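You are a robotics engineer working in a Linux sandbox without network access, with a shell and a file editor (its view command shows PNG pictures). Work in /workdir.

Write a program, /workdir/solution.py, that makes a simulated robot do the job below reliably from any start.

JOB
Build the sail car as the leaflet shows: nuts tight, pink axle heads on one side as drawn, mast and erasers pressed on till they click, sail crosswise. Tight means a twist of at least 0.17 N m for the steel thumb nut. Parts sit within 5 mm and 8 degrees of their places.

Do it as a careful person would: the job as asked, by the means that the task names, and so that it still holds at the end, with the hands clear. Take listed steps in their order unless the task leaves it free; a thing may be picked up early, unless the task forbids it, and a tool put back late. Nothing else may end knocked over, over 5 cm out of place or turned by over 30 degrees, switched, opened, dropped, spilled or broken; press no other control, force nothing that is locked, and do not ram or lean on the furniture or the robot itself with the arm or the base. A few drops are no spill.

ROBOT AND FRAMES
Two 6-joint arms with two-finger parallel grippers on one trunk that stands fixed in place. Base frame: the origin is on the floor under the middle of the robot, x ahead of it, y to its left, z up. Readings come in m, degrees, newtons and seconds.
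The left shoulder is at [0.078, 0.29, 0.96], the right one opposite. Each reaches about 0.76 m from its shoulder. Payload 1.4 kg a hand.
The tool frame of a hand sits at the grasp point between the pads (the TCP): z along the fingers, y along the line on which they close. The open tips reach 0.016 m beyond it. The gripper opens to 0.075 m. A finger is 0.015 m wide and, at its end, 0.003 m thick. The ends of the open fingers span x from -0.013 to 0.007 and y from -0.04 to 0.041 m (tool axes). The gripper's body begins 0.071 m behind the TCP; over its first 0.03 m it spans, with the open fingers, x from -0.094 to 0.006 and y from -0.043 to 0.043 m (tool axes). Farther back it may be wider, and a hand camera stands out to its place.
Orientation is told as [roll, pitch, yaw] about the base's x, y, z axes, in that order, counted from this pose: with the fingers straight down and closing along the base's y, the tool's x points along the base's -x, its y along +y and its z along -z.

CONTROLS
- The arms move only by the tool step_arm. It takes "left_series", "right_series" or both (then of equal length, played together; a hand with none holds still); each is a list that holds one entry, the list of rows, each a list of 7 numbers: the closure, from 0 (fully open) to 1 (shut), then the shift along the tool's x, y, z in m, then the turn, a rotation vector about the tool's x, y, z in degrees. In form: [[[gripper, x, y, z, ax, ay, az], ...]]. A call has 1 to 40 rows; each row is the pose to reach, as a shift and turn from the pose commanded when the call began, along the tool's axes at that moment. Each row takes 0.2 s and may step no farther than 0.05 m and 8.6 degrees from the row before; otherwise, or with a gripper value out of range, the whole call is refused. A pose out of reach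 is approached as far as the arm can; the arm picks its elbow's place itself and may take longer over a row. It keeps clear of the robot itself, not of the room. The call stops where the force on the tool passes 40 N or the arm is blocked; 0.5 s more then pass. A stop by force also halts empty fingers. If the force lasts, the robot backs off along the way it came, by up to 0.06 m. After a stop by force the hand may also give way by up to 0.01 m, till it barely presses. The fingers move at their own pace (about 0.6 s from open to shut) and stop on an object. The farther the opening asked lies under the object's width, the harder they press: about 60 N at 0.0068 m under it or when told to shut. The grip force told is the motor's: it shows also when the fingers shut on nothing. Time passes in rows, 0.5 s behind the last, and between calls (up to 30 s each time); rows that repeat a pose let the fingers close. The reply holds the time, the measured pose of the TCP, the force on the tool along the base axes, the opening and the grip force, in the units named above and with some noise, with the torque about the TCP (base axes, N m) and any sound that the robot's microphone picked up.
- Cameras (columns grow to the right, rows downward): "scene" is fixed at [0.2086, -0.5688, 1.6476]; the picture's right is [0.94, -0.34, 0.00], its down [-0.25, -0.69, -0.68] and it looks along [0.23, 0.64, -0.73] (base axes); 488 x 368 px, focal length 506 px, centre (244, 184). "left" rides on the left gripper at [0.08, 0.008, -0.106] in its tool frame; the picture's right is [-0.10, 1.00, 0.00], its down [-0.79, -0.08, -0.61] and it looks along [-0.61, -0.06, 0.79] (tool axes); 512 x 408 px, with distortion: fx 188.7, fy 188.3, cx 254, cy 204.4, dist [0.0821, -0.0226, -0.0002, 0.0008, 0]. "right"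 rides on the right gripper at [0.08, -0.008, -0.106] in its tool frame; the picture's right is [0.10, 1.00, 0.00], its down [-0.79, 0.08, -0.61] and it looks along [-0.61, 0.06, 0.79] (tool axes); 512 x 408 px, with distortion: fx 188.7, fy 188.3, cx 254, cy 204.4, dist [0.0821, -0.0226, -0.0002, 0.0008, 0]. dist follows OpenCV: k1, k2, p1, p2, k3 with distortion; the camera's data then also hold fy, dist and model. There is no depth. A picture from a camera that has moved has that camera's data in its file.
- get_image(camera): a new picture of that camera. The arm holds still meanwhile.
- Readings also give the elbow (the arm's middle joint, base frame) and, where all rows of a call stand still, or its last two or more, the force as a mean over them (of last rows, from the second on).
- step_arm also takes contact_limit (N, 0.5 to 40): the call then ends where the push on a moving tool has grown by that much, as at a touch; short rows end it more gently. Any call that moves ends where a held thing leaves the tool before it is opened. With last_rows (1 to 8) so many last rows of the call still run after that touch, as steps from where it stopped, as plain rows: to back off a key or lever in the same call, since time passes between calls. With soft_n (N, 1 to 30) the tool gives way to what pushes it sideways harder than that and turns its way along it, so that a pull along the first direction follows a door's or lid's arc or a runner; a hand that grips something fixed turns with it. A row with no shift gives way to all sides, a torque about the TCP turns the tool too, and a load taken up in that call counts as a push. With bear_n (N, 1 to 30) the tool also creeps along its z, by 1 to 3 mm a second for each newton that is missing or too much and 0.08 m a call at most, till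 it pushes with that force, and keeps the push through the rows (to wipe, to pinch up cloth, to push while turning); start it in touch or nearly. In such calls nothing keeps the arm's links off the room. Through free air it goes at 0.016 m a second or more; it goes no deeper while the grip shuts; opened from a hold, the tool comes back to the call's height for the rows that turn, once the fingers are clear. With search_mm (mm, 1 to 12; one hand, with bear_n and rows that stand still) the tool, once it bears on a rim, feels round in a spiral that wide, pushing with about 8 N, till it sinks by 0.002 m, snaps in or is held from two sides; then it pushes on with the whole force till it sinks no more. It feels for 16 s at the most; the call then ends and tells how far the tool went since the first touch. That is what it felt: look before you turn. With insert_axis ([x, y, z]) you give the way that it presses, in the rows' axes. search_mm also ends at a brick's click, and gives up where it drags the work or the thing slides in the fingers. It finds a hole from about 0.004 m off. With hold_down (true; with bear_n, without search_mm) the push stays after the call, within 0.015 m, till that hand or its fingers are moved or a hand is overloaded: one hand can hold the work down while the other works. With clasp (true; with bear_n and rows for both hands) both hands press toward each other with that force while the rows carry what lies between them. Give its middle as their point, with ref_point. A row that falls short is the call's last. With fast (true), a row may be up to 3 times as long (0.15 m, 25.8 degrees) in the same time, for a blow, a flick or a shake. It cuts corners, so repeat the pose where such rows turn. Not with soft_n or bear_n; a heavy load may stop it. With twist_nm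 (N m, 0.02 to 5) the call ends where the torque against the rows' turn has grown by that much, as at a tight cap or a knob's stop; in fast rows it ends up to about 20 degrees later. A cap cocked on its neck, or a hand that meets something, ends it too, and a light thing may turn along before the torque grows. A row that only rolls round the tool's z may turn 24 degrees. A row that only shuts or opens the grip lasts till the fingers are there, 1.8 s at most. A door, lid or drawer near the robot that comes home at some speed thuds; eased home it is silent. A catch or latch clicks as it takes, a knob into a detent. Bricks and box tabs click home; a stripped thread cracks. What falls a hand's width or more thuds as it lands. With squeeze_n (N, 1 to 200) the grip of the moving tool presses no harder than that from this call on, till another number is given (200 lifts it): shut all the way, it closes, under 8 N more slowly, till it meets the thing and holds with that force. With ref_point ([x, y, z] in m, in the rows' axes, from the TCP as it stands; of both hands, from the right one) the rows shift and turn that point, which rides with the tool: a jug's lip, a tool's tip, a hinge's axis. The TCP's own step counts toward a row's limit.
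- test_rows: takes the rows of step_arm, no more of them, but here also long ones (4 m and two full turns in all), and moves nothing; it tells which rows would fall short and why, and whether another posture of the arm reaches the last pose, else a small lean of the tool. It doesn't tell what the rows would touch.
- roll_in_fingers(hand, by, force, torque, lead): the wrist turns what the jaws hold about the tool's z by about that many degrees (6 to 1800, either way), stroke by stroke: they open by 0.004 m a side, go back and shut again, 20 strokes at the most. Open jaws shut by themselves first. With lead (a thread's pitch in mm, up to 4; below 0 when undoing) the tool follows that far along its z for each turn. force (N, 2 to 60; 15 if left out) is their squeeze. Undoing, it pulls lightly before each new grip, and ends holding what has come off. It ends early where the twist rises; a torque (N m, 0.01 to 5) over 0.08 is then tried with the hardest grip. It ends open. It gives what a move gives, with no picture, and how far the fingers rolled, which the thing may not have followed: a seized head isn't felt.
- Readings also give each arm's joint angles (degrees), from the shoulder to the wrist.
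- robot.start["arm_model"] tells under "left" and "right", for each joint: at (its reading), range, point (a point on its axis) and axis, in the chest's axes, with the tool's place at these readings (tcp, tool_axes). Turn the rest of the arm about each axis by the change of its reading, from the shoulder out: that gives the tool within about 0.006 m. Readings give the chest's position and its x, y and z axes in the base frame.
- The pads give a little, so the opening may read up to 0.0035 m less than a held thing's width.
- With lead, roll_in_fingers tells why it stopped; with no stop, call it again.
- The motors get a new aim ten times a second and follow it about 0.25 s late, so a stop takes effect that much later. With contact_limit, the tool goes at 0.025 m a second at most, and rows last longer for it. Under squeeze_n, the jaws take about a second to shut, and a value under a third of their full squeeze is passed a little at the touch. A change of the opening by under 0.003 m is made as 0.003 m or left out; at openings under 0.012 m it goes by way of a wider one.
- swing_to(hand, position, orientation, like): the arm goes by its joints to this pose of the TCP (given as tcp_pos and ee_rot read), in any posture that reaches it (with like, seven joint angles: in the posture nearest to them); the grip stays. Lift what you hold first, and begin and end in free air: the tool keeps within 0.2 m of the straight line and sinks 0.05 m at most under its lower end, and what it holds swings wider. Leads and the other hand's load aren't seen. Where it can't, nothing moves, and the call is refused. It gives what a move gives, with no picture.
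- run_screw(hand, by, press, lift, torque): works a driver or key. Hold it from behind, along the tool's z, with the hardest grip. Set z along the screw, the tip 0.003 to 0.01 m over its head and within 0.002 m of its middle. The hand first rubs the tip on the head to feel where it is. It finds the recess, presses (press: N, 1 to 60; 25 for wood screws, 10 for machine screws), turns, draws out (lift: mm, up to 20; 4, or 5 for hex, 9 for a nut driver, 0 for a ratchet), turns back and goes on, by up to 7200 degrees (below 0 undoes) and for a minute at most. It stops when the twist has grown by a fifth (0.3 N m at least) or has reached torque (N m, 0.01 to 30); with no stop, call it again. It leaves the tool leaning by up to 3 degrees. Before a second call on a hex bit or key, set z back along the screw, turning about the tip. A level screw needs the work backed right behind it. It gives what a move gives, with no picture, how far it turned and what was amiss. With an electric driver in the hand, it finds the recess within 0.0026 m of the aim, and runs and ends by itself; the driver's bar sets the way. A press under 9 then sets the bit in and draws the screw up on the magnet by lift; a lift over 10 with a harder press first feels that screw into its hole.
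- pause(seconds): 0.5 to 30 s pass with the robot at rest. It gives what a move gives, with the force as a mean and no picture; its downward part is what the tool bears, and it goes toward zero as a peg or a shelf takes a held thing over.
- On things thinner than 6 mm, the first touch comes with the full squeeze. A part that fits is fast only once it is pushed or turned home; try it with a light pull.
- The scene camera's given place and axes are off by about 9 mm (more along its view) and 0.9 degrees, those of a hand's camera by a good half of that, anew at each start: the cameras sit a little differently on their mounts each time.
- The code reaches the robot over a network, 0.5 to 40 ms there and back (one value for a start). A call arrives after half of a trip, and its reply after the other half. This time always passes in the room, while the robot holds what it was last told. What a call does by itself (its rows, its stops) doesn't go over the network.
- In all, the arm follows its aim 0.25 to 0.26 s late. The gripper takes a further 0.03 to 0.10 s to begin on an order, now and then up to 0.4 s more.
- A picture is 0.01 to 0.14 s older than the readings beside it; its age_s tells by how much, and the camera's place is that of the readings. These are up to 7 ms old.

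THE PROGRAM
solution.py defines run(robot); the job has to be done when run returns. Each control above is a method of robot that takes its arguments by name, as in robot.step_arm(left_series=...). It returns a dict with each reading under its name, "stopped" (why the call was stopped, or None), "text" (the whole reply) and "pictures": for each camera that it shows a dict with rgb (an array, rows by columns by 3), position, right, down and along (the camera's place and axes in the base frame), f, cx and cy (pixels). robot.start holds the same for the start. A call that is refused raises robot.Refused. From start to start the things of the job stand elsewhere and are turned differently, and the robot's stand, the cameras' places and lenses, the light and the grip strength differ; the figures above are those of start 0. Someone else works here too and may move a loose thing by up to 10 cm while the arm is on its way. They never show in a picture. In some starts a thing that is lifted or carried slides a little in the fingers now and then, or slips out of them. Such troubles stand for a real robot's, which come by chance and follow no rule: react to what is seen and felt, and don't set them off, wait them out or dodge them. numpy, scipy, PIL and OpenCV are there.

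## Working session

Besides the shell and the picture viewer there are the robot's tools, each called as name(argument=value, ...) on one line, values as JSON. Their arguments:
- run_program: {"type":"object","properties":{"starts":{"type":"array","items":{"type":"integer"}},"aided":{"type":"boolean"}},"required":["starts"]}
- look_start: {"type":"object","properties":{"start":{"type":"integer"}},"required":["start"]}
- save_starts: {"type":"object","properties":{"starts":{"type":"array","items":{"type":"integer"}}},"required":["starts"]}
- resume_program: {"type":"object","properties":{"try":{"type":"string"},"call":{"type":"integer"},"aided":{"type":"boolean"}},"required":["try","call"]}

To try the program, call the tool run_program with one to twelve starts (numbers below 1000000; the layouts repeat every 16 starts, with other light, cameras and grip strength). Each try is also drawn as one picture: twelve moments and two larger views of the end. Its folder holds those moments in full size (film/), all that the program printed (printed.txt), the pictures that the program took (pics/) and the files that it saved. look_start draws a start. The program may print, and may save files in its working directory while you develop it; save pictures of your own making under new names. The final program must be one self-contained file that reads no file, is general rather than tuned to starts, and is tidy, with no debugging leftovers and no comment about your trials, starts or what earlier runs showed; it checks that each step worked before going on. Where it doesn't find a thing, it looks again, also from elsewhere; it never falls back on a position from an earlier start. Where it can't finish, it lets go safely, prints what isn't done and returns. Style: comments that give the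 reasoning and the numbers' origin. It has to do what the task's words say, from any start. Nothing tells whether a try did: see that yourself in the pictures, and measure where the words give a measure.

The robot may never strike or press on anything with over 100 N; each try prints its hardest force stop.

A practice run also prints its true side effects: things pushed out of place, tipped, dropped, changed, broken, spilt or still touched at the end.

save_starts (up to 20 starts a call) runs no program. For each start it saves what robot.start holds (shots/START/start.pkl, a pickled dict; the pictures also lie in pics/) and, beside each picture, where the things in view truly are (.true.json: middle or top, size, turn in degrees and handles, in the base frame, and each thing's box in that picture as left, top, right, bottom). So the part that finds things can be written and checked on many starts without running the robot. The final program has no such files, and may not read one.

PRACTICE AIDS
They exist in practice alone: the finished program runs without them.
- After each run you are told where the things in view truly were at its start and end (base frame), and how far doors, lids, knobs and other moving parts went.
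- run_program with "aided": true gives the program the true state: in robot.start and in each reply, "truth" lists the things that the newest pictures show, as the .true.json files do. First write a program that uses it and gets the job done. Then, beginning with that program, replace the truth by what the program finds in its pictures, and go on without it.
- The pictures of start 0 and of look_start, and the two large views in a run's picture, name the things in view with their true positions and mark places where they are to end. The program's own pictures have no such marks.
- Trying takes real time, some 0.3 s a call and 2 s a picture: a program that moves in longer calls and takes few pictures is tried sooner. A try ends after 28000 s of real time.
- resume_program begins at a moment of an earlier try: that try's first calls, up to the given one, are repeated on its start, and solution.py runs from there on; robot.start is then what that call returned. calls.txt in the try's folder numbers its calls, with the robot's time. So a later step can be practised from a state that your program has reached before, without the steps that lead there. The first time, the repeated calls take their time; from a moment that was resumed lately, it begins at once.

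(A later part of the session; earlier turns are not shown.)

```bash
cd /workdir; head -c 29000 src/i_build.py
```

```text
# ---------------------------------------------------------------------------------------------
# Putting parts together.
# ---------------------------------------------------------------------------------------------

def hinged(thing, point, shift, tilt):
    """The covariance of a thing that may be shifted a little and tilted about a point."""
    lever = np.eye(6)
    lever[:3, 3:] = np.radians(np.cross(np.eye(3), thing.centre - point)).T
    return lever @ spread(shift, shift, shift, tilt, tilt, tilt) @ lever.T


def sits(part, place):
    """Whether the part is well within the job's 5 mm and 8 degrees of its place."""
    miss = offset(part.nearest(place), part.T)
    return np.linalg.norm(miss[:3]) < 3.5 and np.linalg.norm(miss[3:5]) < 6


LEAN = 10.0     # degrees


class Fitting(Handling):

    def short_of(self, arm, place, way):
        return (place[:3, 3] - arm.load.p) @ way

    def asides(self, arm, way, size):
        """Shifts across the way to try one after the other: none, then to and fro along the pads, then across them."""
        u = unit(np.cross(way, arm.T[:3, 1]))
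        return [size * (a * u + b * np.cross(way, u)) for a, b in ((0, 0), (1, 0), (-1, 0), (0, 1), (0, -1), (2, 0), (-2, 0))]

    def enter(self, arm, place, way, rim, lead, tolerance):
        """
        Starts the load into or onto its mate. `rim` mm before its place it could be stopped by the mate's rim;
        its point `lead` comes first. It is tried lightly, and again a little aside, till it passes the rim.
        """
        for attempt, aside in enumerate([0 * Z] + self.asides(arm, way, 1.5 * tolerance)):
            if arm.engaged:
                return
            hover = shifted(place, aside - (rim + 2.5) * way)
            if attempt:
                self.glide(arm, self.tool_for(arm, shifted(hover, -2 * way)), 9, free=False)
                self.check_hold(arm, witness=attempt == 1)
            self.glide(arm, self.tool_for(arm, shifted(hover, -0.5 * way)), 9)
            self.home_in(arm, self.tool_for(arm, hover), apply(arm.hold, lead), tolerance, way, 4)
            self.glide(arm, self.tool_for(arm, shifted(hover, 9 * way)), 5, free=False)
            arm.engaged = self.short_of(arm, place, way) < rim - 2.5
        if not arm.engaged:
            self.glide(arm, self.tool_for(arm, shifted(place, -(rim + 10) * way)), 9, free=False)
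            raise Trouble('the %s does not go in' % arm.load.name)

    def feed(self, arm, place, way, stride, most):
        """
        Slides the load toward its place, and returns the mm left. A stride that is held up bends the soft arm
        aside; so strides are short, and a load that sticks is pushed straight on, with `most` N at the most.
        """
        left, force = self.short_of(arm, place, way), 0
        while left > 1.5 and force <= most:
            before, step = left, min(left + 2.5, 5 if force else stride)
            self.glide(arm, self.tool_for(arm, shifted(place, (step - left) * way)), 8, False, force * way)
            left = self.short_of(arm, place, way)
            force = force + 2 if before - left < step / 3 else max(force - 2 * (before - left > step), 0)
        return left

    def slide_home(self, arm, place, way, rim, stride, most, enough=2.0):
        """Feeds the load; where it catches, it is drawn back, though not off its mate, and tried a little aside."""
        for attempt, aside in enumerate(self.asides(arm, way, 1.5)):
            left = self.feed(arm, shifted(place, aside), way, stride, most)
            if left < enough:
                return
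            self.glide(arm, self.tool_for(arm, shifted(place, -min(left + 6 + 6 * attempt, rim - 4) * way)), 8, free=False)
        raise Trouble('the %s sticks on its way' % arm.load.name)

    def lean(self, pushes):
        """Plays rows of (place, force) for each arm: its load is taken to that place and pushes with that force."""
        series = {}
        for arm, rows in pushes.items():
            postures = [arm.flaws.joints(self.tool_for(arm, place)) for place, _ in rows]
            series[arm] = [q + arm.droop + arm.strain(q, force, arm.hold[:3, 3]) for q, (_, force) in zip(postures, rows)]
        self.send(series)

    def press(self, arm, place, way, backing=None):
        """
        Presses harder each time, till it clicks. backing: the place of the other hand's load, which pushes back
        4 N harder. A call ends as blocked if the tool is left 0.1 m short of its aim, or ever 0.2 m, and the
        soft arm needs up to 9 mm a newton: so each press eases off again within its call.
        """
        pushers = {arm: (place, way, 0)}
        if backing is not None:
            pushers[self.other(arm)] = backing, -way, 4
        most = min(190 / np.linalg.norm(jacobian(each.q, each.side)[:3] @ each.strain(each.q, way, each.hold[:3, 3])) - more
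                   for each, (_, _, more) in pushers.items())
        for peak in np.minimum((15, 20, 25, 30), most):
            if arm.load.fast:
                return
            shares = np.r_[np.linspace(0, 1, int(peak / 2.5))[1:], np.ones(5), np.linspace(1, 0.05, int(peak / 2.5))]
            now = {each: shifted(T, -self.short_of(each, T, d) * d) for each, (T, d, _) in pushers.items()}
            self.lean({each: [(now[each], share * (peak + more) * d) for share in shares] for each, (_, d, more) in pushers.items()})

    def hook_in(self, part, seat, rim, foot, peg, way=None):
        """
        The mast in its hole and a nut on its stud have 0.5 mm of play, less than the arm can aim. But with the
        part leaning, the peg's edge dips into the hole from 3 mm off, and is centred as it is slid against the
        hole's side. Then the part is set upright. foot: its lowest point. peg: 1 if it is the peg, -1 if the hole.
        """
        def at(toward, shift, up, lean):
            T = shifted(part.nearest(seat()) if self.holder(part) else seat(), shift + (rim + up) * Z)
            return turned(T, lean * np.cross(Z, toward), apply(T, foot))

        goals, mates = [], {self.chassis: CRADLED}
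        for arm, side in itertools.product(self.arms, (1, -1)):
            toward = side * unit((seat()[:3, 3] - apply(arm.flaws.base, ROOT * [1, arm.side, 1])) * [1, 1, 0])
            goals.append(Stay(arm, part, [at(toward, 0, 8, LEAN), seat()], way))
        plan = self.bring(part, goals, mates)
        arm, toward = plan.arm, unit(plan.places[0][:3, 2] * [1, 1, 0])
        for attempt, aside in enumerate(np.outer((0, 0, 2, -2), np.cross(Z, toward))):
            start, slide = aside - 3 * peg * toward, peg * toward
            self.glide(arm, self.tool_for(arm, at(toward, start, 5, LEAN)), 9, free=not attempt)
            if attempt:
                self.check_hold(arm, mates, witness=attempt == 1)
            self.home_in(arm, self.tool_for(arm, at(toward, start, 3.5, LEAN)), apply(arm.hold, foot), 0.8, toward, 4)
            rows = [(at(toward, start, up, LEAN), 0 * Z) for up in (2, 0.5)] + [(at(toward, start, 0, LEAN), -2 * Z)] * 2
            rows += [(at(toward, start + far * slide, -1, LEAN), 0.2 * far * slide - 2.5 * Z) for far in (1, 2, 3, 4, 5, 5.5, 5.5)]
            rows += [(at(toward, aside, -2, share * LEAN), share * slide - 3 * Z) for share in (0.8, 0.6, 0.4, 0.2, 0, 0)]
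            self.lean({arm: rows})
            arm.engaged = self.short_of(arm, seat(), -Z) < rim - 3.5
            if arm.engaged:
                return arm
        self.glide(arm, shifted(arm.T, 10 * Z), 9, free=False)
        raise Trouble('the %s does not find its way in' % part.name)

    def confirm(self, arm, part, place, mates=None):
        """Looks whether a part that has been let go sits in its place."""
        part.T, part.doubt = place, spread(1, 1, 1, 1.5, 1.5, 1.5)
        seen = self.scan([arm], part, spread(1.5, 1.5, 1.5, 2, 2, 2), spread(4, 4, 4, 6, 6, 6), mates)[part]
        part.fitted = part.fast or bool(seen) and sits(part, place)
        if not seen:
            part.lose()
        if not part.fitted:
            raise Trouble('the %s has not stayed in its place' % part.name)


# ---------------------------------------------------------------------------------------------
# Screwing a nut down. The thread rises 1 mm a turn, and the nut has six turns to go.
# ---------------------------------------------------------------------------------------------

NUT_SEAT = DECK_TOP + NUT_HEIGHT / 2        # the height of a seated nut's middle
NUT_OPEN, NUT_LIGHT = 36.0, 21.8            # openings: 6 mm clear on each side, and a squeeze of about 15 N
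TIGHT, TIGHT_ENOUGH = 0.33, 0.25            # N m: the 0.17 asked for, with room for the joints' friction
LOOSE = 0.12                                # N m: friction alone shows as less than this


class Screwing(Fitting):

    def around(self, nut, pitch, yaws):
        """Tool poses with the nut's head in the middle of the pads and the fingertips clear of the deck."""
        R = spin(1, -pitch) @ DOWN
        T = pose(2 * Z - R @ [-1.5, 0, TIP - 7.5], R)
        T[2, 3] += max(0, DECK_TOP + 1.7 - nut.p[2] - apply(T, TIP_CORNERS * [1, 0, 1])[:, 2].min())
        return np.array([pose(nut.p, spin(2, yaw)) @ T for yaw in yaws])

    def best_stroke(self, nut):
        """The arm, the tool's pitch and the yaws (10 degrees apart, clockwise) of the longest easy stroke."""
        strokes, yaws = [], np.arange(720, 0, -10)
        for arm, pitch in itertools.product(self.arms, range(0, 41, 5)):
            cost, q = arm.unease(self.around(nut, pitch, yaws))
            first = 0
            for i in range(1, len(yaws)):
                if cost[i] > 4 or cost[i - 1] > 4 or np.abs(q[i] - q[i - 1]).max() > 16:
                    first = i
                strokes.append((10 * (i - first) - 2 * pitch - 5 * cost[first:i + 1].mean(), arm, pitch, slice(first, i + 1)))
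        checked = {}
        for _, arm, pitch, span in sorted(strokes, key=lambda stroke: -stroke[0]):
            if len(yaws[span]) < 6:
                break
            things = self.standing([nut, self.deck]) + self.other(arm).show(PARKED)
            for yaw, T in zip(yaws[span] % 360, self.around(nut, pitch, yaws[span])):
                if (arm, pitch, yaw) not in checked:
                    arm.show(arm.flaws.joints(T), T, NUT_OPEN)
                    checked[arm, pitch, yaw] = (clearance(arm.fingers, things, 3) >= 3
                                                and clearance([arm.palm] + arm.links, things, 15) >= 15)
                if not checked[arm, pitch, yaw]:
                    break
            else:
                for each in self.arms:
                    each.show()
                return arm, pitch, yaws[span]
        raise NoWay('no hand can turn the nut')

    def sweep(self, arm, opening, poses, **options):
        """Gives the fingers two rows to get to the opening, and swings the tool through the poses."""
        arm.opening = opening
        corners = [arm.aim] + [arm.flaws.joints(T) + arm.droop for T in poses]
        self.send({arm: [arm.aim] * 2 + arm.paced(corners, 45, 22)}, fast=True, **options)

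    def twist(self, arm, nut):
        """The clockwise twist on the nut, from how far the joints trail; each is in doubt by its friction."""
        J = jacobian(arm.flaws.bent(arm.q), arm.side, apply(inv(arm.T), nut.p)).T * np.r_[[0.001 * np.degrees(1)] * 3, [1] * 3]
        lag = arm.aim - arm.droop - arm.q
        lag[5] -= np.clip(lag[5], -FRICTION[5], FRICTION[5])
        doubt = np.radians([0.4, 0.4, 0.4, 0.3, 0.3, 0.1]) * STIFFNESS
        loads = spread(2, 2, 4, 0.1, 0.1, 1)        # what forces and torques the pads can pass on
        return -(loads @ J.T @ np.linalg.solve(J @ loads @ J.T + spread(*doubt), np.radians(lag) * STIFFNESS))[5]

    def tighten(self, arm, nut, pitch, yaw):
        """
        Turns on in small steps with the hardest grip, and returns the greatest twist. The pads slip on the steel
        till they bear on its corners, which are 30 degrees apart.
        """
        poses, step = self.around(nut, pitch, yaw - np.arange(0, 46, 2.5)), 0
        self.sweep(arm, NUT_OPEN, poses[:1])
        self.home_in(arm, poses[0], apply(inv(poses[0]), nut.p), 0.8, tries=4)
        self.grip(arm, 0, 200)
        lead, most = arm.aim - arm.flaws.joints(poses[0]), 0
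        while step < (len(poses) - 2 if most > LOOSE else 6) and most < TIGHT:
            step += 2 if most < 0.2 else 1
            T = poses[step]
            self.send({arm: [arm.flaws.joints(T) + lead]})
            if abs(apply(inv(arm.T), nut.p)[0] - apply(inv(T), nut.p)[0]) > 3 or arm.gap < 21:
                break       # the pads are rolling off
            most = max(most, self.twist(arm, nut))
        self.relax(arm)
        self.grip(arm, NUT_OPEN)
        return most

    def screw_down(self, nut):
        arm, pitch, yaws = self.best_stroke(nut)
        middle, twists = len(yaws) // 2 - 2, []
        self.park(self.other(arm))
        arm.opening, start = NUT_OPEN, self.around(nut, pitch, yaws[:1])[0]
        self.travel(arm, backed_off(start, 25))
        for _ in range(10):
            if not self.look([arm], {nut: spread(0.4, 0.4, 1.5, 0.5, 0.5, 0.5)})[nut]:
                nut.lose()
                raise Trouble('the nut is not on its stud')
            nut.T, stroke = pose(nut.p), yaws[0] - yaws[-1]
            if not twists or twists[-1] < LOOSE:
                # The picture tells the height to half a turn. Too many turns do no harm: the light grip just slips.
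                left = 360 * (nut.p[2] - NUT_SEAT + 1)
                for _ in range(int(np.ceil(np.clip(left, 250, 1300) / stroke))):
                    self.sweep(arm, NUT_OPEN, self.around(nut, pitch, self.way_back(arm, nut, pitch, yaws, 0)), squeeze_n=200.0)
                    self.sweep(arm, NUT_LIGHT, self.around(nut, pitch, yaws))
                    nut.T = pose(nut.p - Z * np.clip(stroke / 360, 0, nut.p[2] - NUT_SEAT))
                if left > 1500:
                    self.grip(arm, NUT_OPEN)
                    continue
            self.sweep(arm, NUT_OPEN, self.around(nut, pitch, self.way_back(arm, nut, pitch, yaws, middle)))
            twists.append(self.tighten(arm, nut, pitch, yaws[middle]))
            if twists[-1] > TIGHT or sum(twist > TIGHT_ENOUGH for twist in twists) > 1:
                break
        else:
            raise Trouble('the nut does not come tight')
        self.glide(arm, backed_off(arm.T, 35), 12)
        self.confirm(arm, nut, self.chassis.T @ pose((np.sign(nut.p[0]) * STUD_X, 0, NUT_SEAT)))
        nut.fast = True

    def way_back(self, arm, nut, pitch, yaws, to):
        """The stroke's yaws from the hand's present one to number `to`."""
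        now = np.argmin([np.linalg.norm(turn_of(T @ inv(arm.T))) for T in self.around(nut, pitch, yaws)])
        return yaws[np.linspace(now, to, abs(to - now) + 1).round().astype(int)]


# ---------------------------------------------------------------------------------------------
# The leaflet's steps. The chassis (step 1) lies in its cradle.
# ---------------------------------------------------------------------------------------------

AXLE_HEIGHT = 26.2                                  # an axle lies in its groove, 11 mm high, under the deck
HEAD_END = 35 + 2 * HUB_HALF + HEAD_LENGTH          # chassis, left wheel and the axle's head lie against each other
SOCKET = 27.0                                       # so deep a pencil's point goes into an eraser
MAST_FOOT = 17.0
FIRM = 35.0                                         # N; the pads hold about as much lengthwise as they squeeze
GOES = 6


class Building(Screwing):
    lanes_tried = False

    def on_car(self, p, axis=Z):
        return self.chassis.T @ along(np.array(p, float), axis)

    def on_mast(self, height, yaw=0):
        """A pose on the mast, turned so far from the car's own heading."""
        return pose(self.mast.at(height), turn(swing(Z, self.mast.axis)) @ self.chassis.T[:3, :3] @ spin(2, yaw))

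    def room_for(self, arm, T):
        """The room that an arm will take up with its tool in this pose."""
        things = [copy.copy(thing) for thing in arm.show(arm.flaws.joints(T), T) if thing is not arm.load]
        arm.show()
        return things

    def regrip(self, part, place, way, arms, reserved=()):
        """Takes a part where it sits on its mate, so as to move it to `place`. Returns the arm."""
        plan = self.match(None, [Stay(arm, part, [part.T, part.nearest(place)], way, 0, reserved) for arm in arms])
        if not plan:
            raise NoWay('no hand can take the %s where it sits' % part.name)
        self.take(plan)
        plan.arm.engaged = True
        return plan.arm

    def begun(self, part, place, way, rim):
        """Whether an earlier go has left the part on its mate, past the rim."""
        if self.holder(part):
            return False
        self.seek(part)
        rest = place[:3, 3] - part.p
        return np.linalg.norm(np.cross(rest, way)) < 6 and rest @ way < rim - 2.5 and angle(part.axis, part.nearest(place)[:3, 2]) < 20

    def approach(self, part, seat, way, rim, lead, mates, pressed=False, arms=None, reserved=()):
        """Brings the part `lead` mm before the rim of its seat(). Returns the arm, and the seat as the part is held."""
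        arms = arms or self.arms
        if self.begun(part, seat(), way, rim):
            arm = self.regrip(part, seat(), way if pressed else None, arms, reserved)
        else:
            route = [shifted(seat(), -(rim + lead) * way), seat()]
            arm = self.bring(part, [Stay(arm, part, route, way if pressed else None, 0, reserved) for arm in arms], mates).arm
        return arm, part.nearest(seat())

    def snap(self, arm, place, way, backing=None):
        """Slides an eraser onto its pencil and presses it home; with the pencil in it, it can be gripped harder."""
        self.enter(arm, place, way, SOCKET, 0 * Z, 1.2)
        self.slide_home(arm, place, way, SOCKET, 8, 2, 8)
        self.grip(arm, 0, FIRM)
        self.press(arm, place, way, backing)

    def fit_deck(self):
        seat, rim = partial(self.on_car, (0, 0, DECK_TOP - 4)), STUD_TOP - CHASSIS_TOP
        arm, place = self.approach(self.deck, seat, -Z, rim, 6, {self.chassis: CRADLED})
        self.enter(arm, place, -Z, rim, 0 * Z, 0.8)
        self.slide_home(arm, place, -Z, rim, 16, 2)
        self.let_go(arm)
        self.confirm(arm, self.deck, place)

    def fit_nut(self, number):
        seat = partial(self.on_car, ((-STUD_X, STUD_X)[number], 0, NUT_SEAT + 6))
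        if not any(nut.fast or self.holder(nut) for nut in self.nuts):
            self.nuts.sort(key=lambda nut: np.linalg.norm(nut.p - seat()[:3, 3]))
        nut = self.nuts[number]
        if not self.begun(nut, seat(), -Z, 6):
            arm = self.hook_in(nut, seat, 6, -NUT_HEIGHT / 2 * Z, -1)
            self.let_go(arm)
            self.confirm(arm, nut, nut.nearest(seat()))
        self.screw_down(nut)

    def lanes_clear(self):
        return self.lanes_tried or self.cap.known and not in_lanes(apply(self.cap.T, self.cap.wire)).any()

    def clear_lanes(self):
        """The mast's eraser may lie where the wheels, axles and hub erasers go."""
        if self.holder(self.cap):
            self.put_down(self.holder(self.cap))
        else:
            top = self.on_car((MAST_X, 0, MAST_FOOT + MAST_LENGTH - SOCKET))
            plan = self.detour(self.cap, self.stays(self.cap, [shifted(top, (SOCKET + 10) * Z), top], -Z))
            if plan:
                self.go_round(plan)
            self.lanes_tried = True

    def fit_wheel(self, wheel, x, side):
        """
        The hub passes the chassis by 1.7 mm and the tyre its frame by 2.4 mm. So the wheel comes down farther out
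        till the hub is beside the chassis, 8.5 mm over its place, and goes inward there, just above the frame.
        """
        def at(out, up):
            place = along((x, side * (WHEEL_Y + out), WHEEL_RADIUS + up), Y)
            return wheel.nearest(place) if self.holder(wheel) else place

        wheel.fitted = not self.holder(wheel) and sits(wheel, at(0, 0))
        if wheel.fitted:
            return
        arm = self.bring(wheel, self.stays(wheel, [at(4, 22), at(0, 0)]), {}).arm
        self.glide(arm, self.tool_for(arm, at(4, 9)), 7, free=False)
        for out in (-0.3, 1.5, -2, 3, -4):
            self.glide(arm, self.tool_for(arm, at(out, 9)), 5, free=False)
            self.home_in(arm, self.tool_for(arm, at(out, 9)), arm.hold[:3, 3], 1.2, Z, 2)
            if self.feed(arm, at(out, 0), -Z, 12, 0) < 2.5:
                self.let_go(arm)
                return self.confirm(arm, wheel, wheel.nearest(at(0, 0)))
        self.glide(arm, self.tool_for(arm, at(2, 25)), 9, free=False)
        raise Trouble('the wheel does not go down into its frame')

    def fit_axle(self, axle, x, near, far):
        """A wheel that the axle drags along is cocked by its frame and locks on it; so the right hand holds the far one."""
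        seat, rim = partial(self.on_car, (x, HEAD_END, AXLE_HEIGHT), -Y), AXLE_LENGTH - HEAD_LENGTH + 1.5
        hold = self.match(None, [Stay(self.right, far, [far.T])])
        reserved = self.room_for(self.right, hold.places[0] @ hold.grasp) if hold else []
        arm, place = self.approach(axle, seat, -Y, rim, 12, {self.chassis: CRADLED}, False, [self.left], reserved)
        self.regrip(far, far.T, None, [self.right], self.room_for(arm, self.tool_for(arm, place)))
        if not arm.engaged:
            self.check_hold(arm, {near: spread(1, 1, 0.3, 1, 1, 1)}, witness=True)
        self.enter(arm, place, place[:3, 2], rim, AXLE_LENGTH * Z, 1.5)
        near.fast = far.fast = True
        self.slide_home(arm, place, place[:3, 2], rim, 15, 4, 3)
        for each, part, T in ((self.right, far, far.T), (arm, axle, place)):
            self.let_go(each)
            self.confirm(each, part, T)
            self.park(self.right)

    def fit_hub(self, hub, axle):
        """The left hand holds the axle's head, and first pushes it home, so that the right wheel leaves room."""
        def seat():
            return axle.T @ pose((AXLE_LENGTH - SOCKET) * Z)

        arm, place = self.approach(hub, seat, -axle.axis, SOCKET, 14, {}, True, [self.right])
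        self.regrip(axle, axle.T, axle.axis, [self.left], self.room_for(arm, self.tool_for(arm, place)))
        self.lean({self.left: [(axle.T, force * axle.axis) for force in (2, 4, 6, 6, 6, 4, 2)]})
        home, place = axle.T, hub.nearest(seat())
        self.snap(arm, place, -place[:3, 2], home)
        axle.fast = hub.fast
        self.let_go(arm)
        self.let_go(self.left)
        self.confirm(self.left, axle, home)
        self.confirm(arm, hub, place)

    def fit_mast(self):
        seat, rim = partial(self.on_car, (MAST_X, 0, MAST_FOOT)), CHASSIS_TOP - MAST_FOOT
        if self.begun(self.mast, seat(), -Z, rim):
            arm = self.regrip(self.mast, seat(), -Z, self.arms)
        else:
            arm = self.hook_in(self.mast, seat, rim, 0 * Z, 1, -Z)
        place = self.mast.nearest(seat())
        self.feed(arm, place, -Z, 8, 2)
        self.press(arm, place, -Z)
        self.let_go(arm)
        self.confirm(arm, self.mast, place)

    def fit_sail(self):
        """High over the mast the arms reach only straight ahead, so the sail may have to go on askew."""
        sail, rim, goals = self.sail, MAST_LENGTH - COLLAR_TOP, []
        if self.begun(sail, self.on_mast(COLLAR_TOP), -self.mast.axis, rim):
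            yaw = offset(self.on_mast(0), sail.T)[5]
            arm, end = self.regrip(sail, self.on_mast(COLLAR_TOP, yaw), None, self.arms), sail.T
            yaw = offset(self.on_mast(0), sail.T)[5]
        else:
            for yaw in range(-60, 61, 20):
                route = [self.on_mast(MAST_LENGTH + 12, yaw), self.on_mast(COLLAR_TOP, yaw)]
                goals += self.stays(sail, route, extra=6) + self.stays(sail, route + [self.on_mast(COLLAR_TOP)], extra=abs(yaw) / 60)
            plan = self.bring(sail, goals, {self.mast: hinged(self.mast, self.mast.p, 0.3, 0.5)})
            arm, yaw, end = plan.arm, offset(self.on_mast(0), plan.places[0])[5], plan.places[-1]
        self.enter(arm, self.on_mast(COLLAR_TOP, yaw), -self.mast.axis, rim, 0 * Z, 1.2)
        self.slide_home(arm, self.on_mast(COLLAR_TOP, yaw), -self.mast.axis, rim, 16, 2)
        self.swivel(arm, end)

    def swivel(self, arm, T):
        """Turns the sail on the mast till it stands as in pose T, and lets it go."""
        place = self.on_mast(COLLAR_TOP, offset(self.on_mast(0), T)[5])
        self.glide(arm, self.tool_for(arm, place), free=False)
        self.let_go(arm)
        self.confirm(arm, self.sail, place)

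    def sail_askew(self):
        return (offset(self.on_mast(0), self.sail.T)[5] + 90) % 180 - 90

    def square_sail(self):
        yaw = self.sail_askew()
        goals = [goal for end in (0, 180 * np.sign(yaw)) for goal in self.stays(
            self.sail, [self.on_mast(COLLAR_TOP, each) for each in np.linspace(yaw, end, 4)])]
        plan = self.match(self.stays(self.sail, [self.sail.T]), goals)
        if not plan:
            raise NoWay('no hand can turn the sail')
        self.take(plan)
        plan.arm.engaged = True
        self.swivel(plan.arm, plan.places[-1])

    def fit_cap(self):
        seat = partial(self.on_mast, MAST_LENGTH - SOCKET)
        arm, place = self.approach(self.cap, seat, -Z, SOCKET, 12, {self.mast: hinged(self.mast, self.mast.p, 0.3, 0.5)}, True)
        self.snap(arm, place, -self.mast.axis)
        self.let_go(arm)
        self.confirm(arm, self.cap, place, {self.sail: spread(0.5, 0.5, 0.5, 0.5, 0.5, 5)})

    def steps(self):
        """Each step's name, whether it is done, and how to do it."""
        ends = list(enumerate(((-AXLE_X, 'rear'), (AXLE_X, 'front'))))
        yield 'finding the kit', all(arm.flaws.fixes for arm in self.arms), self.survey
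        yield 'the deck', self.deck.fitted, self.fit_deck
        for i, (_, end) in ends:
            yield 'the %s nut' % end, self.nuts[i].fast, partial(self.fit_nut, i)
        yield 'making room', self.lanes_clear(), self.clear_lanes
        for wheel, ((side, name), (_, (x, end))) in zip(self.wheels, itertools.product(((1, 'left'), (-1, 'right')), ends[::-1])):
            yield 'the %s %s wheel' % (name, end), wheel.fitted, partial(self.fit_wheel, wheel, x, side)
        for i, (x, end) in ends:
            yield 'the %s axle' % end, self.axles[i].fitted, partial(self.fit_axle, self.axles[i], x, *self.wheels[1 - i::2])
        for i, (_, end) in ends:
            yield 'the %s hub eraser' % end, self.hubs[1 - i].fast, partial(self.fit_hub, self.hubs[1 - i], self.axles[i])
        yield 'the mast', self.mast.fast, self.fit_mast
        yield 'the sail', self.sail.fitted, self.fit_sail
        yield 'the sail crosswise', self.sail.fitted and abs(self.sail_askew()) < 3.5, self.square_sail
        yield 'the mast eraser', self.cap.fast, self.fit_cap

    def undone(self):
        return [(name, step) for name, done, step in self.steps() if not done]

    def attempt(self, name, step, troubled, go):
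        """One go at a step; after a trouble the hands are first got clear. Tells whether there is a new trouble."""
        try:
            if troubled:
                self.recover(go % 3 == 2)
            # A part whose place isn't known may be in the way.
            for part in self.parts:
                if step != self.survey and not any(arm.load for arm in self.arms):
                    self.seek(part)
            step()
        except Trouble as trouble:
            print('At %s: %s.' % (name, trouble))
            for arm in self.arms:
                arm.shunned += [arm.q] * bool(np.abs(arm.q - PARKED).max() > 5)
            return True
        for arm in self.arms:
            arm.shunned = []
        return False

    def build(self):
        """Always does the first step that isn't done, so a part that has come out of its place is put back."""
        goes, troubled = collections.Counter(), False
        while self.undone():
            name, step = self.undone()[0]
            goes[name] += 1
            if goes[name] > GOES:
                break
            troubled = self.attempt(name, step, troubled, goes[name] - 1)
        for _ in range(3):
            try:
                self.recover(True)
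                for arm in self.arms:
                    self.park(arm)
                break
            except Trouble as trouble:
                print('While clearing away: %s.' % trouble)
        print('Not done: %s.' % ', '.join(name for name, _ in self.undone()) if self.undone() else 'The sail car is built.')


def run(robot):
    Building(robot).build()
```

```bash
cd /workdir; cat dev/full.py; cat dev/dbg.py | head -120; cat dev/rec.py | head -40
```

```text
# The whole job with checkpoints; JOBS may limit a start to the steps whose names hold one of the words.
def run(robot):
    robot = Rec(robot)
    try:
        if JOBS.get(my_start()) == 'probe': return probe(robot)
        c, extra = restore(Building, robot)
        words, attempt, steps = JOBS.get(my_start()), c.attempt, c.steps
        c.steps = lambda: [(name, done or bool(i and words and not any(w in name for w in words)), step) for i, (name, done, step) in enumerate(steps())]
        def go(name, step, troubled, n):
            i = [s[0] for s in steps()].index(name)
            dbg('=== STEP', i, name, 'go', n)
            bad = attempt(name, step, troubled, n)
            tr(c, ['scene'], *[n for k, v in NAMES.items() if k in name for n in v])
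            if not bad: checkpoint(c, '%d' % i, step=i)
            return bad
        c.attempt = go
        c.build()
        dbg('END')
    except Exception as e:
        dbg(traceback.format_exc()[-900:]); print('CRASHED', repr(e))
    finally:
        dump()
NAMES = {'deck': ['deck'], 'nut': ['nut'], 'room': ['orange'], 'wheel': ['wheel'], 'axle': ['axle', 'wheel'], 'hub': ['hub', 'axle'], 'the mast': ['mast', 'chassis'], 'sail': ['card']}
def _pt(self, o, arm, *a, **k): tr(self, [arm.name], arm.load.name.split()[0][:4], *['wheel'] * (arm.load.name == 'axle'), *['axle'] * ('hub' in arm.load.name), near=lambda p: abs(p[1]) < 170)
_wrap(Fitting, 'press', _pt); _wrap(Fitting, 'feed', _pt)
def probe(robot):
    """Where does the robot refuse to go near its body? Rows in toward the chest, with random tool orientations."""
    c, out, rng = Building(robot), [], np.random.default_rng(0)
    for arm in c.arms: c.anchor(arm)
    for n in range(700):
        arm = c.arms[n % 2]
        while True:
            R = spin(2, rng.uniform(-120, 120)) @ spin(0, rng.normal() * 25) @ spin(1, -rng.uniform(-30, 80)) @ spin(2, rng.uniform(-110, 110)) @ DOWN
            y, z = arm.side * rng.uniform(-150, 400), rng.uniform(-215, -120)
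            T = np.array([pose((x, y, z), R) for x in np.arange(450, 200, -10.0)])
            q, spare = solve_joints(T, arm.side)
            ok = (spare > 5) & (q > LOWEST - 5).all(1) & (q < HIGHEST + 5).all(1)
            if ok[:10].all(): break
        k = len(ok) if ok.all() else ok.argmin()
        aims = list(np.linspace(arm.aim, q[0], 9)[1:-1]) + list(q[:k])
        try: text = robot.test_rows(**{arm.name + '_series': [arm.rows(aims)]})['text']
        except robot.Refused as e: text = 'REFUSED ' + str(e)
        out.append((arm.side, np.array(aims), text))
    pickle.dump(out, open('probe.pkl', 'wb'))
GOES = 4
CAR = ['deck', 'room', 'wheel', 'axle', 'hub']
TOP = ['deck', 'nut', 'mast', 'sail']
JOBS = {32: CAR, 33: CAR, 36: CAR, 37: CAR, 40: CAR, 46: CAR, 34: TOP, 38: TOP, 43: TOP, 45: TOP, 44: TOP, 35: 'probe'}

def _overlay(view, things, wanted, z=2, hand=()):
    im = cv2.resize(view.rgb.astype(np.uint8), None, fx=z, fy=z, interpolation=cv2.INTER_CUBIC)
    e = edges_of(view, things, wanted, 3)
    for p in view.project(e.points):
        q = np.rint((p+0.5)*z-0.5).astype(int); im[q[1], q[0]] = (255, 0, 0)
    return im
_N = [0]
_F = open('dbg.txt', 'w', buffering=1)
def dbg(*a): print('#%d t%.0f c%.0f' % (calls(), next(l[2]['time_s'] for l in LOG[::-1] if 'time_s' in l[2]), time.process_time()), *a, file=_F)
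def calls(): return len(LOG) - 1 + BASE[0]
BASE = [0]
def r1(v): return np.round(np.asarray(v, float), 1) + 0
def _note(self, fit, views, marks, doubts):
    _N[0] += 1; s = 'L%d' % _N[0]
    for arm, v in views.items():
        s += ' %s %.2f n%d x%s' % (arm.name[0], fit.share(marks, v), sum(len(e) for e in fit.sets if e.view is v), r1(fit.x[fit.block(v)]))
        if SAVE: cv2.imwrite('look%03d%s.jpg' % (_N[0], arm.name[0]), _overlay(v, fit.things, fit.wanted)[..., ::-1], [1, 90])
    for t in doubts: s += ' | %s %.2f n%d x%s p%s z%s' % (t.name, fit.share([t]), fit.weights([t]).sum(), r1(fit.x[fit.block(t)]), r1(t.p), np.round(t.axis, 2) + 0)
    dbg(s)
SAVE = True
Seeing.note = _note
def _wrap(cls, name, after):
    f = getattr(cls, name)
    def g(self, *a, **k):
        o = f(self, *a, **k); after(self, o, *a, **k); return o
    setattr(cls, name, g)
_M = [0]
def _n2(self, part, score, level, share, merit, fresh): _M[0] = max(_M[0], merit)
Seeing.note2 = _n2
def _hunted(self, o, view, part):
    dbg('hunt', part.name, o, '%.2f' % _M[0], *((r1(part.centre), np.round(part.axis, 2), part.sure) if o else ())); _M[0] = 0
_wrap(Seeing, 'hunt', _hunted)
def _before(cls, name, before):
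    f = getattr(cls, name)
    def g(self, *a, **k):
        before(self, *a, **k); return f(self, *a, **k)
    setattr(cls, name, g)
def _taking(self, o):
    dbg('TAKE', o.part.name, o.arm.name, 'cost %.1f' % o.cost, 'z src', np.round((o.part.T @ o.like @ o.grasp)[:3, 2], 2), 'dst', np.round((o.places[-1] @ o.grasp)[:3, 2], 2), 'at', r1(o.places[-1][:3, 3]), 'g', r1(o.grasp[:3, 3]), 'q', np.round(o.arm.flaws.joints(o.places[-1] @ o.grasp)))
_before(Handling, 'take', _taking)
def _called(self, o, control, **k):
    extra = [l for l in said(o) if 'joints allow' not in l and not l.startswith(('truth', 'stops so far'))]
    if extra: dbg('   said', extra)
_wrap(Moving, 'call', _called)
_wrap(Fitting, 'short_of', lambda self, o, arm, place, way: dbg('  short %s %.1f' % (arm.name[0], o), r1(arm.load.p - place[:3, 3]), r1(turn_of(arm.load.T @ inv(place))), 'lag', r1(arm.aim - arm.q), 'gap %.1f' % arm.gap))
_wrap(Screwing, 'twist', lambda self, o, arm, nut: dbg('  twist %.2f' % o, 'lag', np.round(arm.aim - arm.q, 2), r1(apply(inv(arm.T), nut.p)), 'gap %.1f' % arm.gap))
_wrap(Screwing, 'sweep', lambda self, o, arm, opening, poses, **k: dbg('  sweep', opening, len(poses), r1(offset(poses[-1], arm.T)), 'gap %.1f' % arm.gap))
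_wrap(Screwing, 'best_stroke', lambda self, o, nut: dbg('stroke', o[0].name, o[1], o[2][[0, -1]]))
_wrap(Fitting, 'press', lambda self, o, *a: dbg('pressed', a[0].load.fast))
def _ti(self, *a):
    Exception.__init__(self, *a); dbg('!!!', type(self).__name__, str(a[0])[:200], '<'.join(f.name for f in traceback.extract_stack()[-2:-8:-1]))
import traceback
Trouble.__init__ = _ti
_wrap(Moving, 'home_in', lambda self, o, arm, T, at, *a, **k: dbg('  home', r1(apply(arm.T, at) - apply(T, at)), r1(turn_of(arm.T @ inv(T)))))
_wrap(Moving, 'grip', lambda self, o, arm, *a, **k: dbg('  grip', arm.name, *a, 'gap %.1f' % arm.gap))

CENTRE={0:(.498,.095),2:(.498,.095),3:(.498,.095),12:(.498,.095),1:(.498,.045),7:(.498,.045),9:(.498,.045),10:(.498,.045),4:(.498,-.005),11:(.498,-.005),5:(.448,.045),6:(.448,.095),13:(.448,.095),15:(.448,.095),8:(.448,-.005),14:(.448,.145)}
import re
def my_start():
    m = re.findall(r'start(\d+)', os.getcwd()); return int(m[-1]) if m else None
def tr(c, cameras, *names, near=None):
    """Aided runs only: logs the truth of the named things."""
    if not AIDED[0]: return
    seen = []
    for cam in cameras:
        for t in c.robot.get_image(camera=cam).get('truth', []):
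            p = (np.array(t['centre']) - np.r_[CENTRE[my_start() % 16], .751]) * 1000
            s = '%s %s y%s t%s' % (t['name'].split()[-1], np.round(p).astype(int), t.get('yaw'), t.get('tilt'))
            if any(n in t['name'] for n in names) and s not in seen and (near is None or near(p)): seen.append(s)
    dbg('   TRUTH', ' | '.join(seen))
AIDED = [False]
_ARM = ('q', 'aim', 'droop', 'opening', 'mount', 'hold', 'width', 'engaged')
_PART = ('T', 'known', 'sure', 'stored', 'doubt', 'fitted', 'fast')
def checkpoint(c, name, **extra):
    st = dict(call=calls(), chassis=c.chassis.T, parts=[{k: getattr(p, k) for k in _PART} for p in c.parts], extra=extra, lanes=c.lanes_tried,
              arms=[dict({k: getattr(a, k, None) for k in _ARM}, flaws=dict(a.flaws.__dict__), load=c.parts.index(a.load) if a.load else None) for a in c.arms],
              start=START[0])
    pickle.dump(st, open('cp_%s.pkl' % name, 'wb')); dbg('checkpoint', name)
START = [None]
def restore(cls, robot):
    """A fresh object, or, in a resumed try, the one of the checkpoint named in dev/resume.txt."""
    AIDED[0] = 'truth' in robot.start
    if robot.start['time_s'] < 0.5:
        START[0] = robot.start
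        return cls(robot), None
    st = pickle.load(open('/workdir/' + [l for l in open('/workdir/dev/resume.txt').read().split() if 'start%d/' % my_start() in l][-1], 'rb'))
    now, robot.start = robot.start, st['start']; START[0] = st['start']; BASE[0] = st['call']
    c = cls(robot); c.chassis.T = st['chassis']; c.lanes_tried = st.get('lanes', False)
    for p, d in zip(c.parts, st['parts']): p.__dict__.update(d)
    for a, d in zip(c.arms, st['arms']):
        a.flaws.__dict__.update(d.pop('flaws')); n = d.pop('load'); a.__dict__.update(d)
        a.load = None if n is None else c.parts[n]; q = a.q; a.take(now)
        if np.abs(q - a.q).max() > 0.3: print('resume: joints differ', a.q - q)
    return c, st['extra']
def said(reply=None):
    return [l for l in (reply or LOG[-1][2])['text'].splitlines() if not l.startswith(('left_', 'right_', 'chest', 'time_s'))]

import time, pickle, os, sys
np.set_printoptions(precision=2, suppress=True, linewidth=170)
LOG = []
class Rec:
    def __init__(s, robot): s.r = robot; s.start = robot.start; s.Refused = robot.Refused; LOG.append(('start', {}, robot.start))
    def __getattr__(s, n):
        f = getattr(s.r, n)
        def g(**k):
            o = f(**k); LOG.append((n, k, o)); return o
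        return g
def dump(): pickle.dump(LOG, open('log.pkl', 'wb'))
```

```bash
cd /workdir; for s in 32 33 36 40 46; do echo == $s; grep -n "STEP\|!!!\|checkpoint" runs/020_start$s/dbg.txt | cut -c1-150 | tail -32 | grep -v "wheel\|deck\|kit\|room"; done
```

```text
== 32
8:#7 t12 c6 checkpoint 0
32:#34 t47 c13 checkpoint 1
45:#52 t70 c16 checkpoint 4
63:#73 t93 c17 checkpoint 5
81:#91 t112 c19 checkpoint 6
108:#126 t145 c20 checkpoint 7
125:#147 t168 c22 checkpoint 8
126:#147 t168 c22 === STEP 9 the rear axle go 0
164:#192 t222 c25 checkpoint 9
165:#192 t222 c25 === STEP 10 the front axle go 0
203:#242 t277 c29 checkpoint 10
204:#242 t277 c29 === STEP 11 the rear hub eraser go 0
217:#254 t299 c33 !!! Trouble the axle is no longer where it was take<g<regrip<fit_hub<attempt<go
219:#255 t299 c33 === STEP 9 the rear axle go 1
246:#283 t338 c39 checkpoint 9
247:#283 t338 c39 === STEP 11 the rear hub eraser go 1
252:#286 t346 c41 !!! Trouble the hub eraser is no longer where it was take<g<carry<bring<approach<fit_hub
254:#287 t346 c41 === STEP 11 the rear hub eraser go 2
296:#328 t409 c46 checkpoint 11
297:#328 t409 c46 === STEP 11 the rear hub eraser go 3
322:#353 t455 c48 !!! Trouble stopped in row 14 (left hand): the arm was blocked; the commanded pose is now the measured one send<lean<press<g<g<snap
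== 33
8:#7 t11 c6 checkpoint 0
31:#37 t50 c13 checkpoint 1
44:#57 t75 c16 checkpoint 4
62:#77 t95 c18 checkpoint 5
83:#98 t117 c20 checkpoint 6
99:#120 t140 c21 checkpoint 7
116:#141 t161 c23 checkpoint 8
117:#141 t161 c23 === STEP 9 the rear axle go 0
161:#194 t221 c26 checkpoint 9
162:#194 t221 c26 === STEP 10 the front axle go 0
214:#254 t285 c29 checkpoint 10
215:#254 t285 c29 === STEP 11 the rear hub eraser go 0
222:#262 t300 c30 !!! Trouble the hub eraser is not between the pads take<g<carry<bring<approach<fit_hub
224:#263 t300 c30 === STEP 11 the rear hub eraser go 1
262:#305 t368 c34 !!! Trouble the axle has not stayed in its place confirm<fit_hub<attempt<go<build<run
264:#306 t368 c34 === STEP 9 the rear axle go 1
313:#370 t494 c71 !!! Trouble the axle is nowhere to be seen seek<attempt<go<build<run<<module>
315:#371 t494 c71 === STEP 9 the rear axle go 2
364:#435 t619 c106 !!! Trouble the axle is nowhere to be seen seek<attempt<go<build<run<<module>
366:#436 t619 c106 === STEP 9 the rear axle go 3
415:#500 t746 c143 !!! Trouble the axle is nowhere to be seen seek<attempt<go<build<run<<module>
== 36
8:#7 t12 c5 checkpoint 0
31:#35 t52 c13 checkpoint 1
44:#51 t72 c16 checkpoint 4
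62:#72 t94 c17 checkpoint 5
83:#90 t113 c20 checkpoint 6
101:#108 t134 c21 checkpoint 7
119:#125 t153 c23 checkpoint 8
120:#125 t153 c23 === STEP 9 the rear axle go 0
160:#173 t208 c26 checkpoint 9
161:#173 t208 c26 === STEP 10 the front axle go 0
200:#220 t259 c28 checkpoint 10
201:#220 t259 c28 === STEP 11 the rear hub eraser go 0
208:#233 t278 c29 !!! Trouble the hub eraser is not between the pads take<g<carry<bring<approach<fit_hub
210:#234 t278 c29 === STEP 11 the rear hub eraser go 1
217:#238 t284 c33 !!! Trouble the hub eraser is no longer where it was take<g<carry<bring<approach<fit_hub
219:#239 t284 c33 === STEP 11 the rear hub eraser go 2
224:#241 t291 c35 !!! Trouble the hub eraser is no longer where it was take<g<carry<bring<approach<fit_hub
226:#242 t291 c35 === STEP 11 the rear hub eraser go 3
264:#287 t369 c58 !!! Trouble stopped in row 1 (right hand): the held thing left the tool; the commanded pose is now the measured one send<grip<g<take
== 40
50:#58 t82 c19 checkpoint 4
68:#76 t102 c20 checkpoint 5
88:#97 t123 c22 checkpoint 6
106:#117 t144 c24 checkpoint 7
124:#139 t167 c25 checkpoint 8
125:#139 t167 c25 === STEP 9 the rear axle go 0
162:#184 t217 c29 checkpoint 9
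163:#184 t217 c29 === STEP 10 the front axle go 0
209:#234 t272 c32 checkpoint 10
210:#234 t272 c32 === STEP 11 the rear hub eraser go 0
217:#245 t289 c32 !!! Trouble the hub eraser is not between the pads take<g<carry<bring<approach<fit_hub
219:#246 t289 c32 === STEP 11 the rear hub eraser go 1
228:#255 t302 c35 !!! Trouble the hub eraser is not between the pads take<g<carry<bring<approach<fit_hub
230:#256 t302 c35 === STEP 11 the rear hub eraser go 2
239:#265 t313 c37 !!! Trouble the hub eraser is not between the pads take<g<carry<bring<approach<fit_hub
241:#266 t313 c37 === STEP 11 the rear hub eraser go 3
246:#273 t324 c39 !!! NoWay no place from which the left hand sees it watch<peer<seek<attempt<go<build
276:#306 t369 c43 !!! NoWay it found no way there; nothing moved call<g<anchor<send<lean<press
277:#306 t369 c43 !!! NoWay it found no way there; nothing moved call<g<anchor<send<lean<press
278:#306 t369 c43 !!! Trouble a pose was out of reach send<lean<press<g<g<snap
282:#309 t372 c43 !!! NoWay it found no way there; nothing moved call<g<anchor<send<follow<glide
283:#309 t372 c43 !!! Trouble a pose was out of reach send<follow<glide<let_go<recover<build
285:#310 t372 c43 !!! NoWay it found no way there; nothing moved call<g<anchor<send<follow<glide
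286:#310 t372 c43 !!! Trouble a pose was out of reach send<follow<glide<recover<build<run
288:#311 t373 c43 !!! NoWay it found no way there; nothing moved call<g<anchor<send<follow<glide
289:#311 t373 c43 !!! Trouble a pose was out of reach send<follow<glide<recover<build<run
== 46
8:#7 t10 c6 checkpoint 0
31:#32 t45 c12 checkpoint 1
47:#54 t66 c13 checkpoint 5
64:#75 t86 c14 checkpoint 6
82:#93 t105 c16 checkpoint 7
99:#112 t125 c17 checkpoint 8
100:#112 t125 c17 === STEP 9 the rear axle go 0
142:#164 t181 c21 checkpoint 9
143:#164 t181 c21 === STEP 10 the front axle go 0
182:#213 t235 c24 !!! Trouble the axle has not stayed in its place confirm<fit_axle<attempt<go<build<run
184:#214 t235 c24 === STEP 10 the front axle go 1
206:#247 t272 c27 checkpoint 10
207:#247 t272 c27 === STEP 11 the rear hub eraser go 0
242:#285 t321 c30 checkpoint 11
243:#285 t321 c30 === STEP 12 the front hub eraser go 0
250:#294 t336 c31 !!! Trouble the hub eraser is not between the pads take<g<carry<bring<approach<fit_hub
252:#295 t336 c31 === STEP 12 the front hub eraser go 1
313:#368 t471 c73 !!! Trouble the hub eraser is nowhere to be seen seek<attempt<go<build<run<<module>
315:#369 t471 c73 === STEP 12 the front hub eraser go 2
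321:#377 t489 c76 !!! NoWay no place from which the left hand sees it watch<peer<seek<attempt<go<build
372:#437 t604 c109 !!! Trouble the hub eraser is nowhere to be seen seek<attempt<go<build<run<<module>
374:#438 t604 c109 === STEP 12 the front hub eraser go 3
431:#502 t723 c145 !!! Trouble the hub eraser is nowhere to be seen seek<attempt<go<build<run<<module>
```

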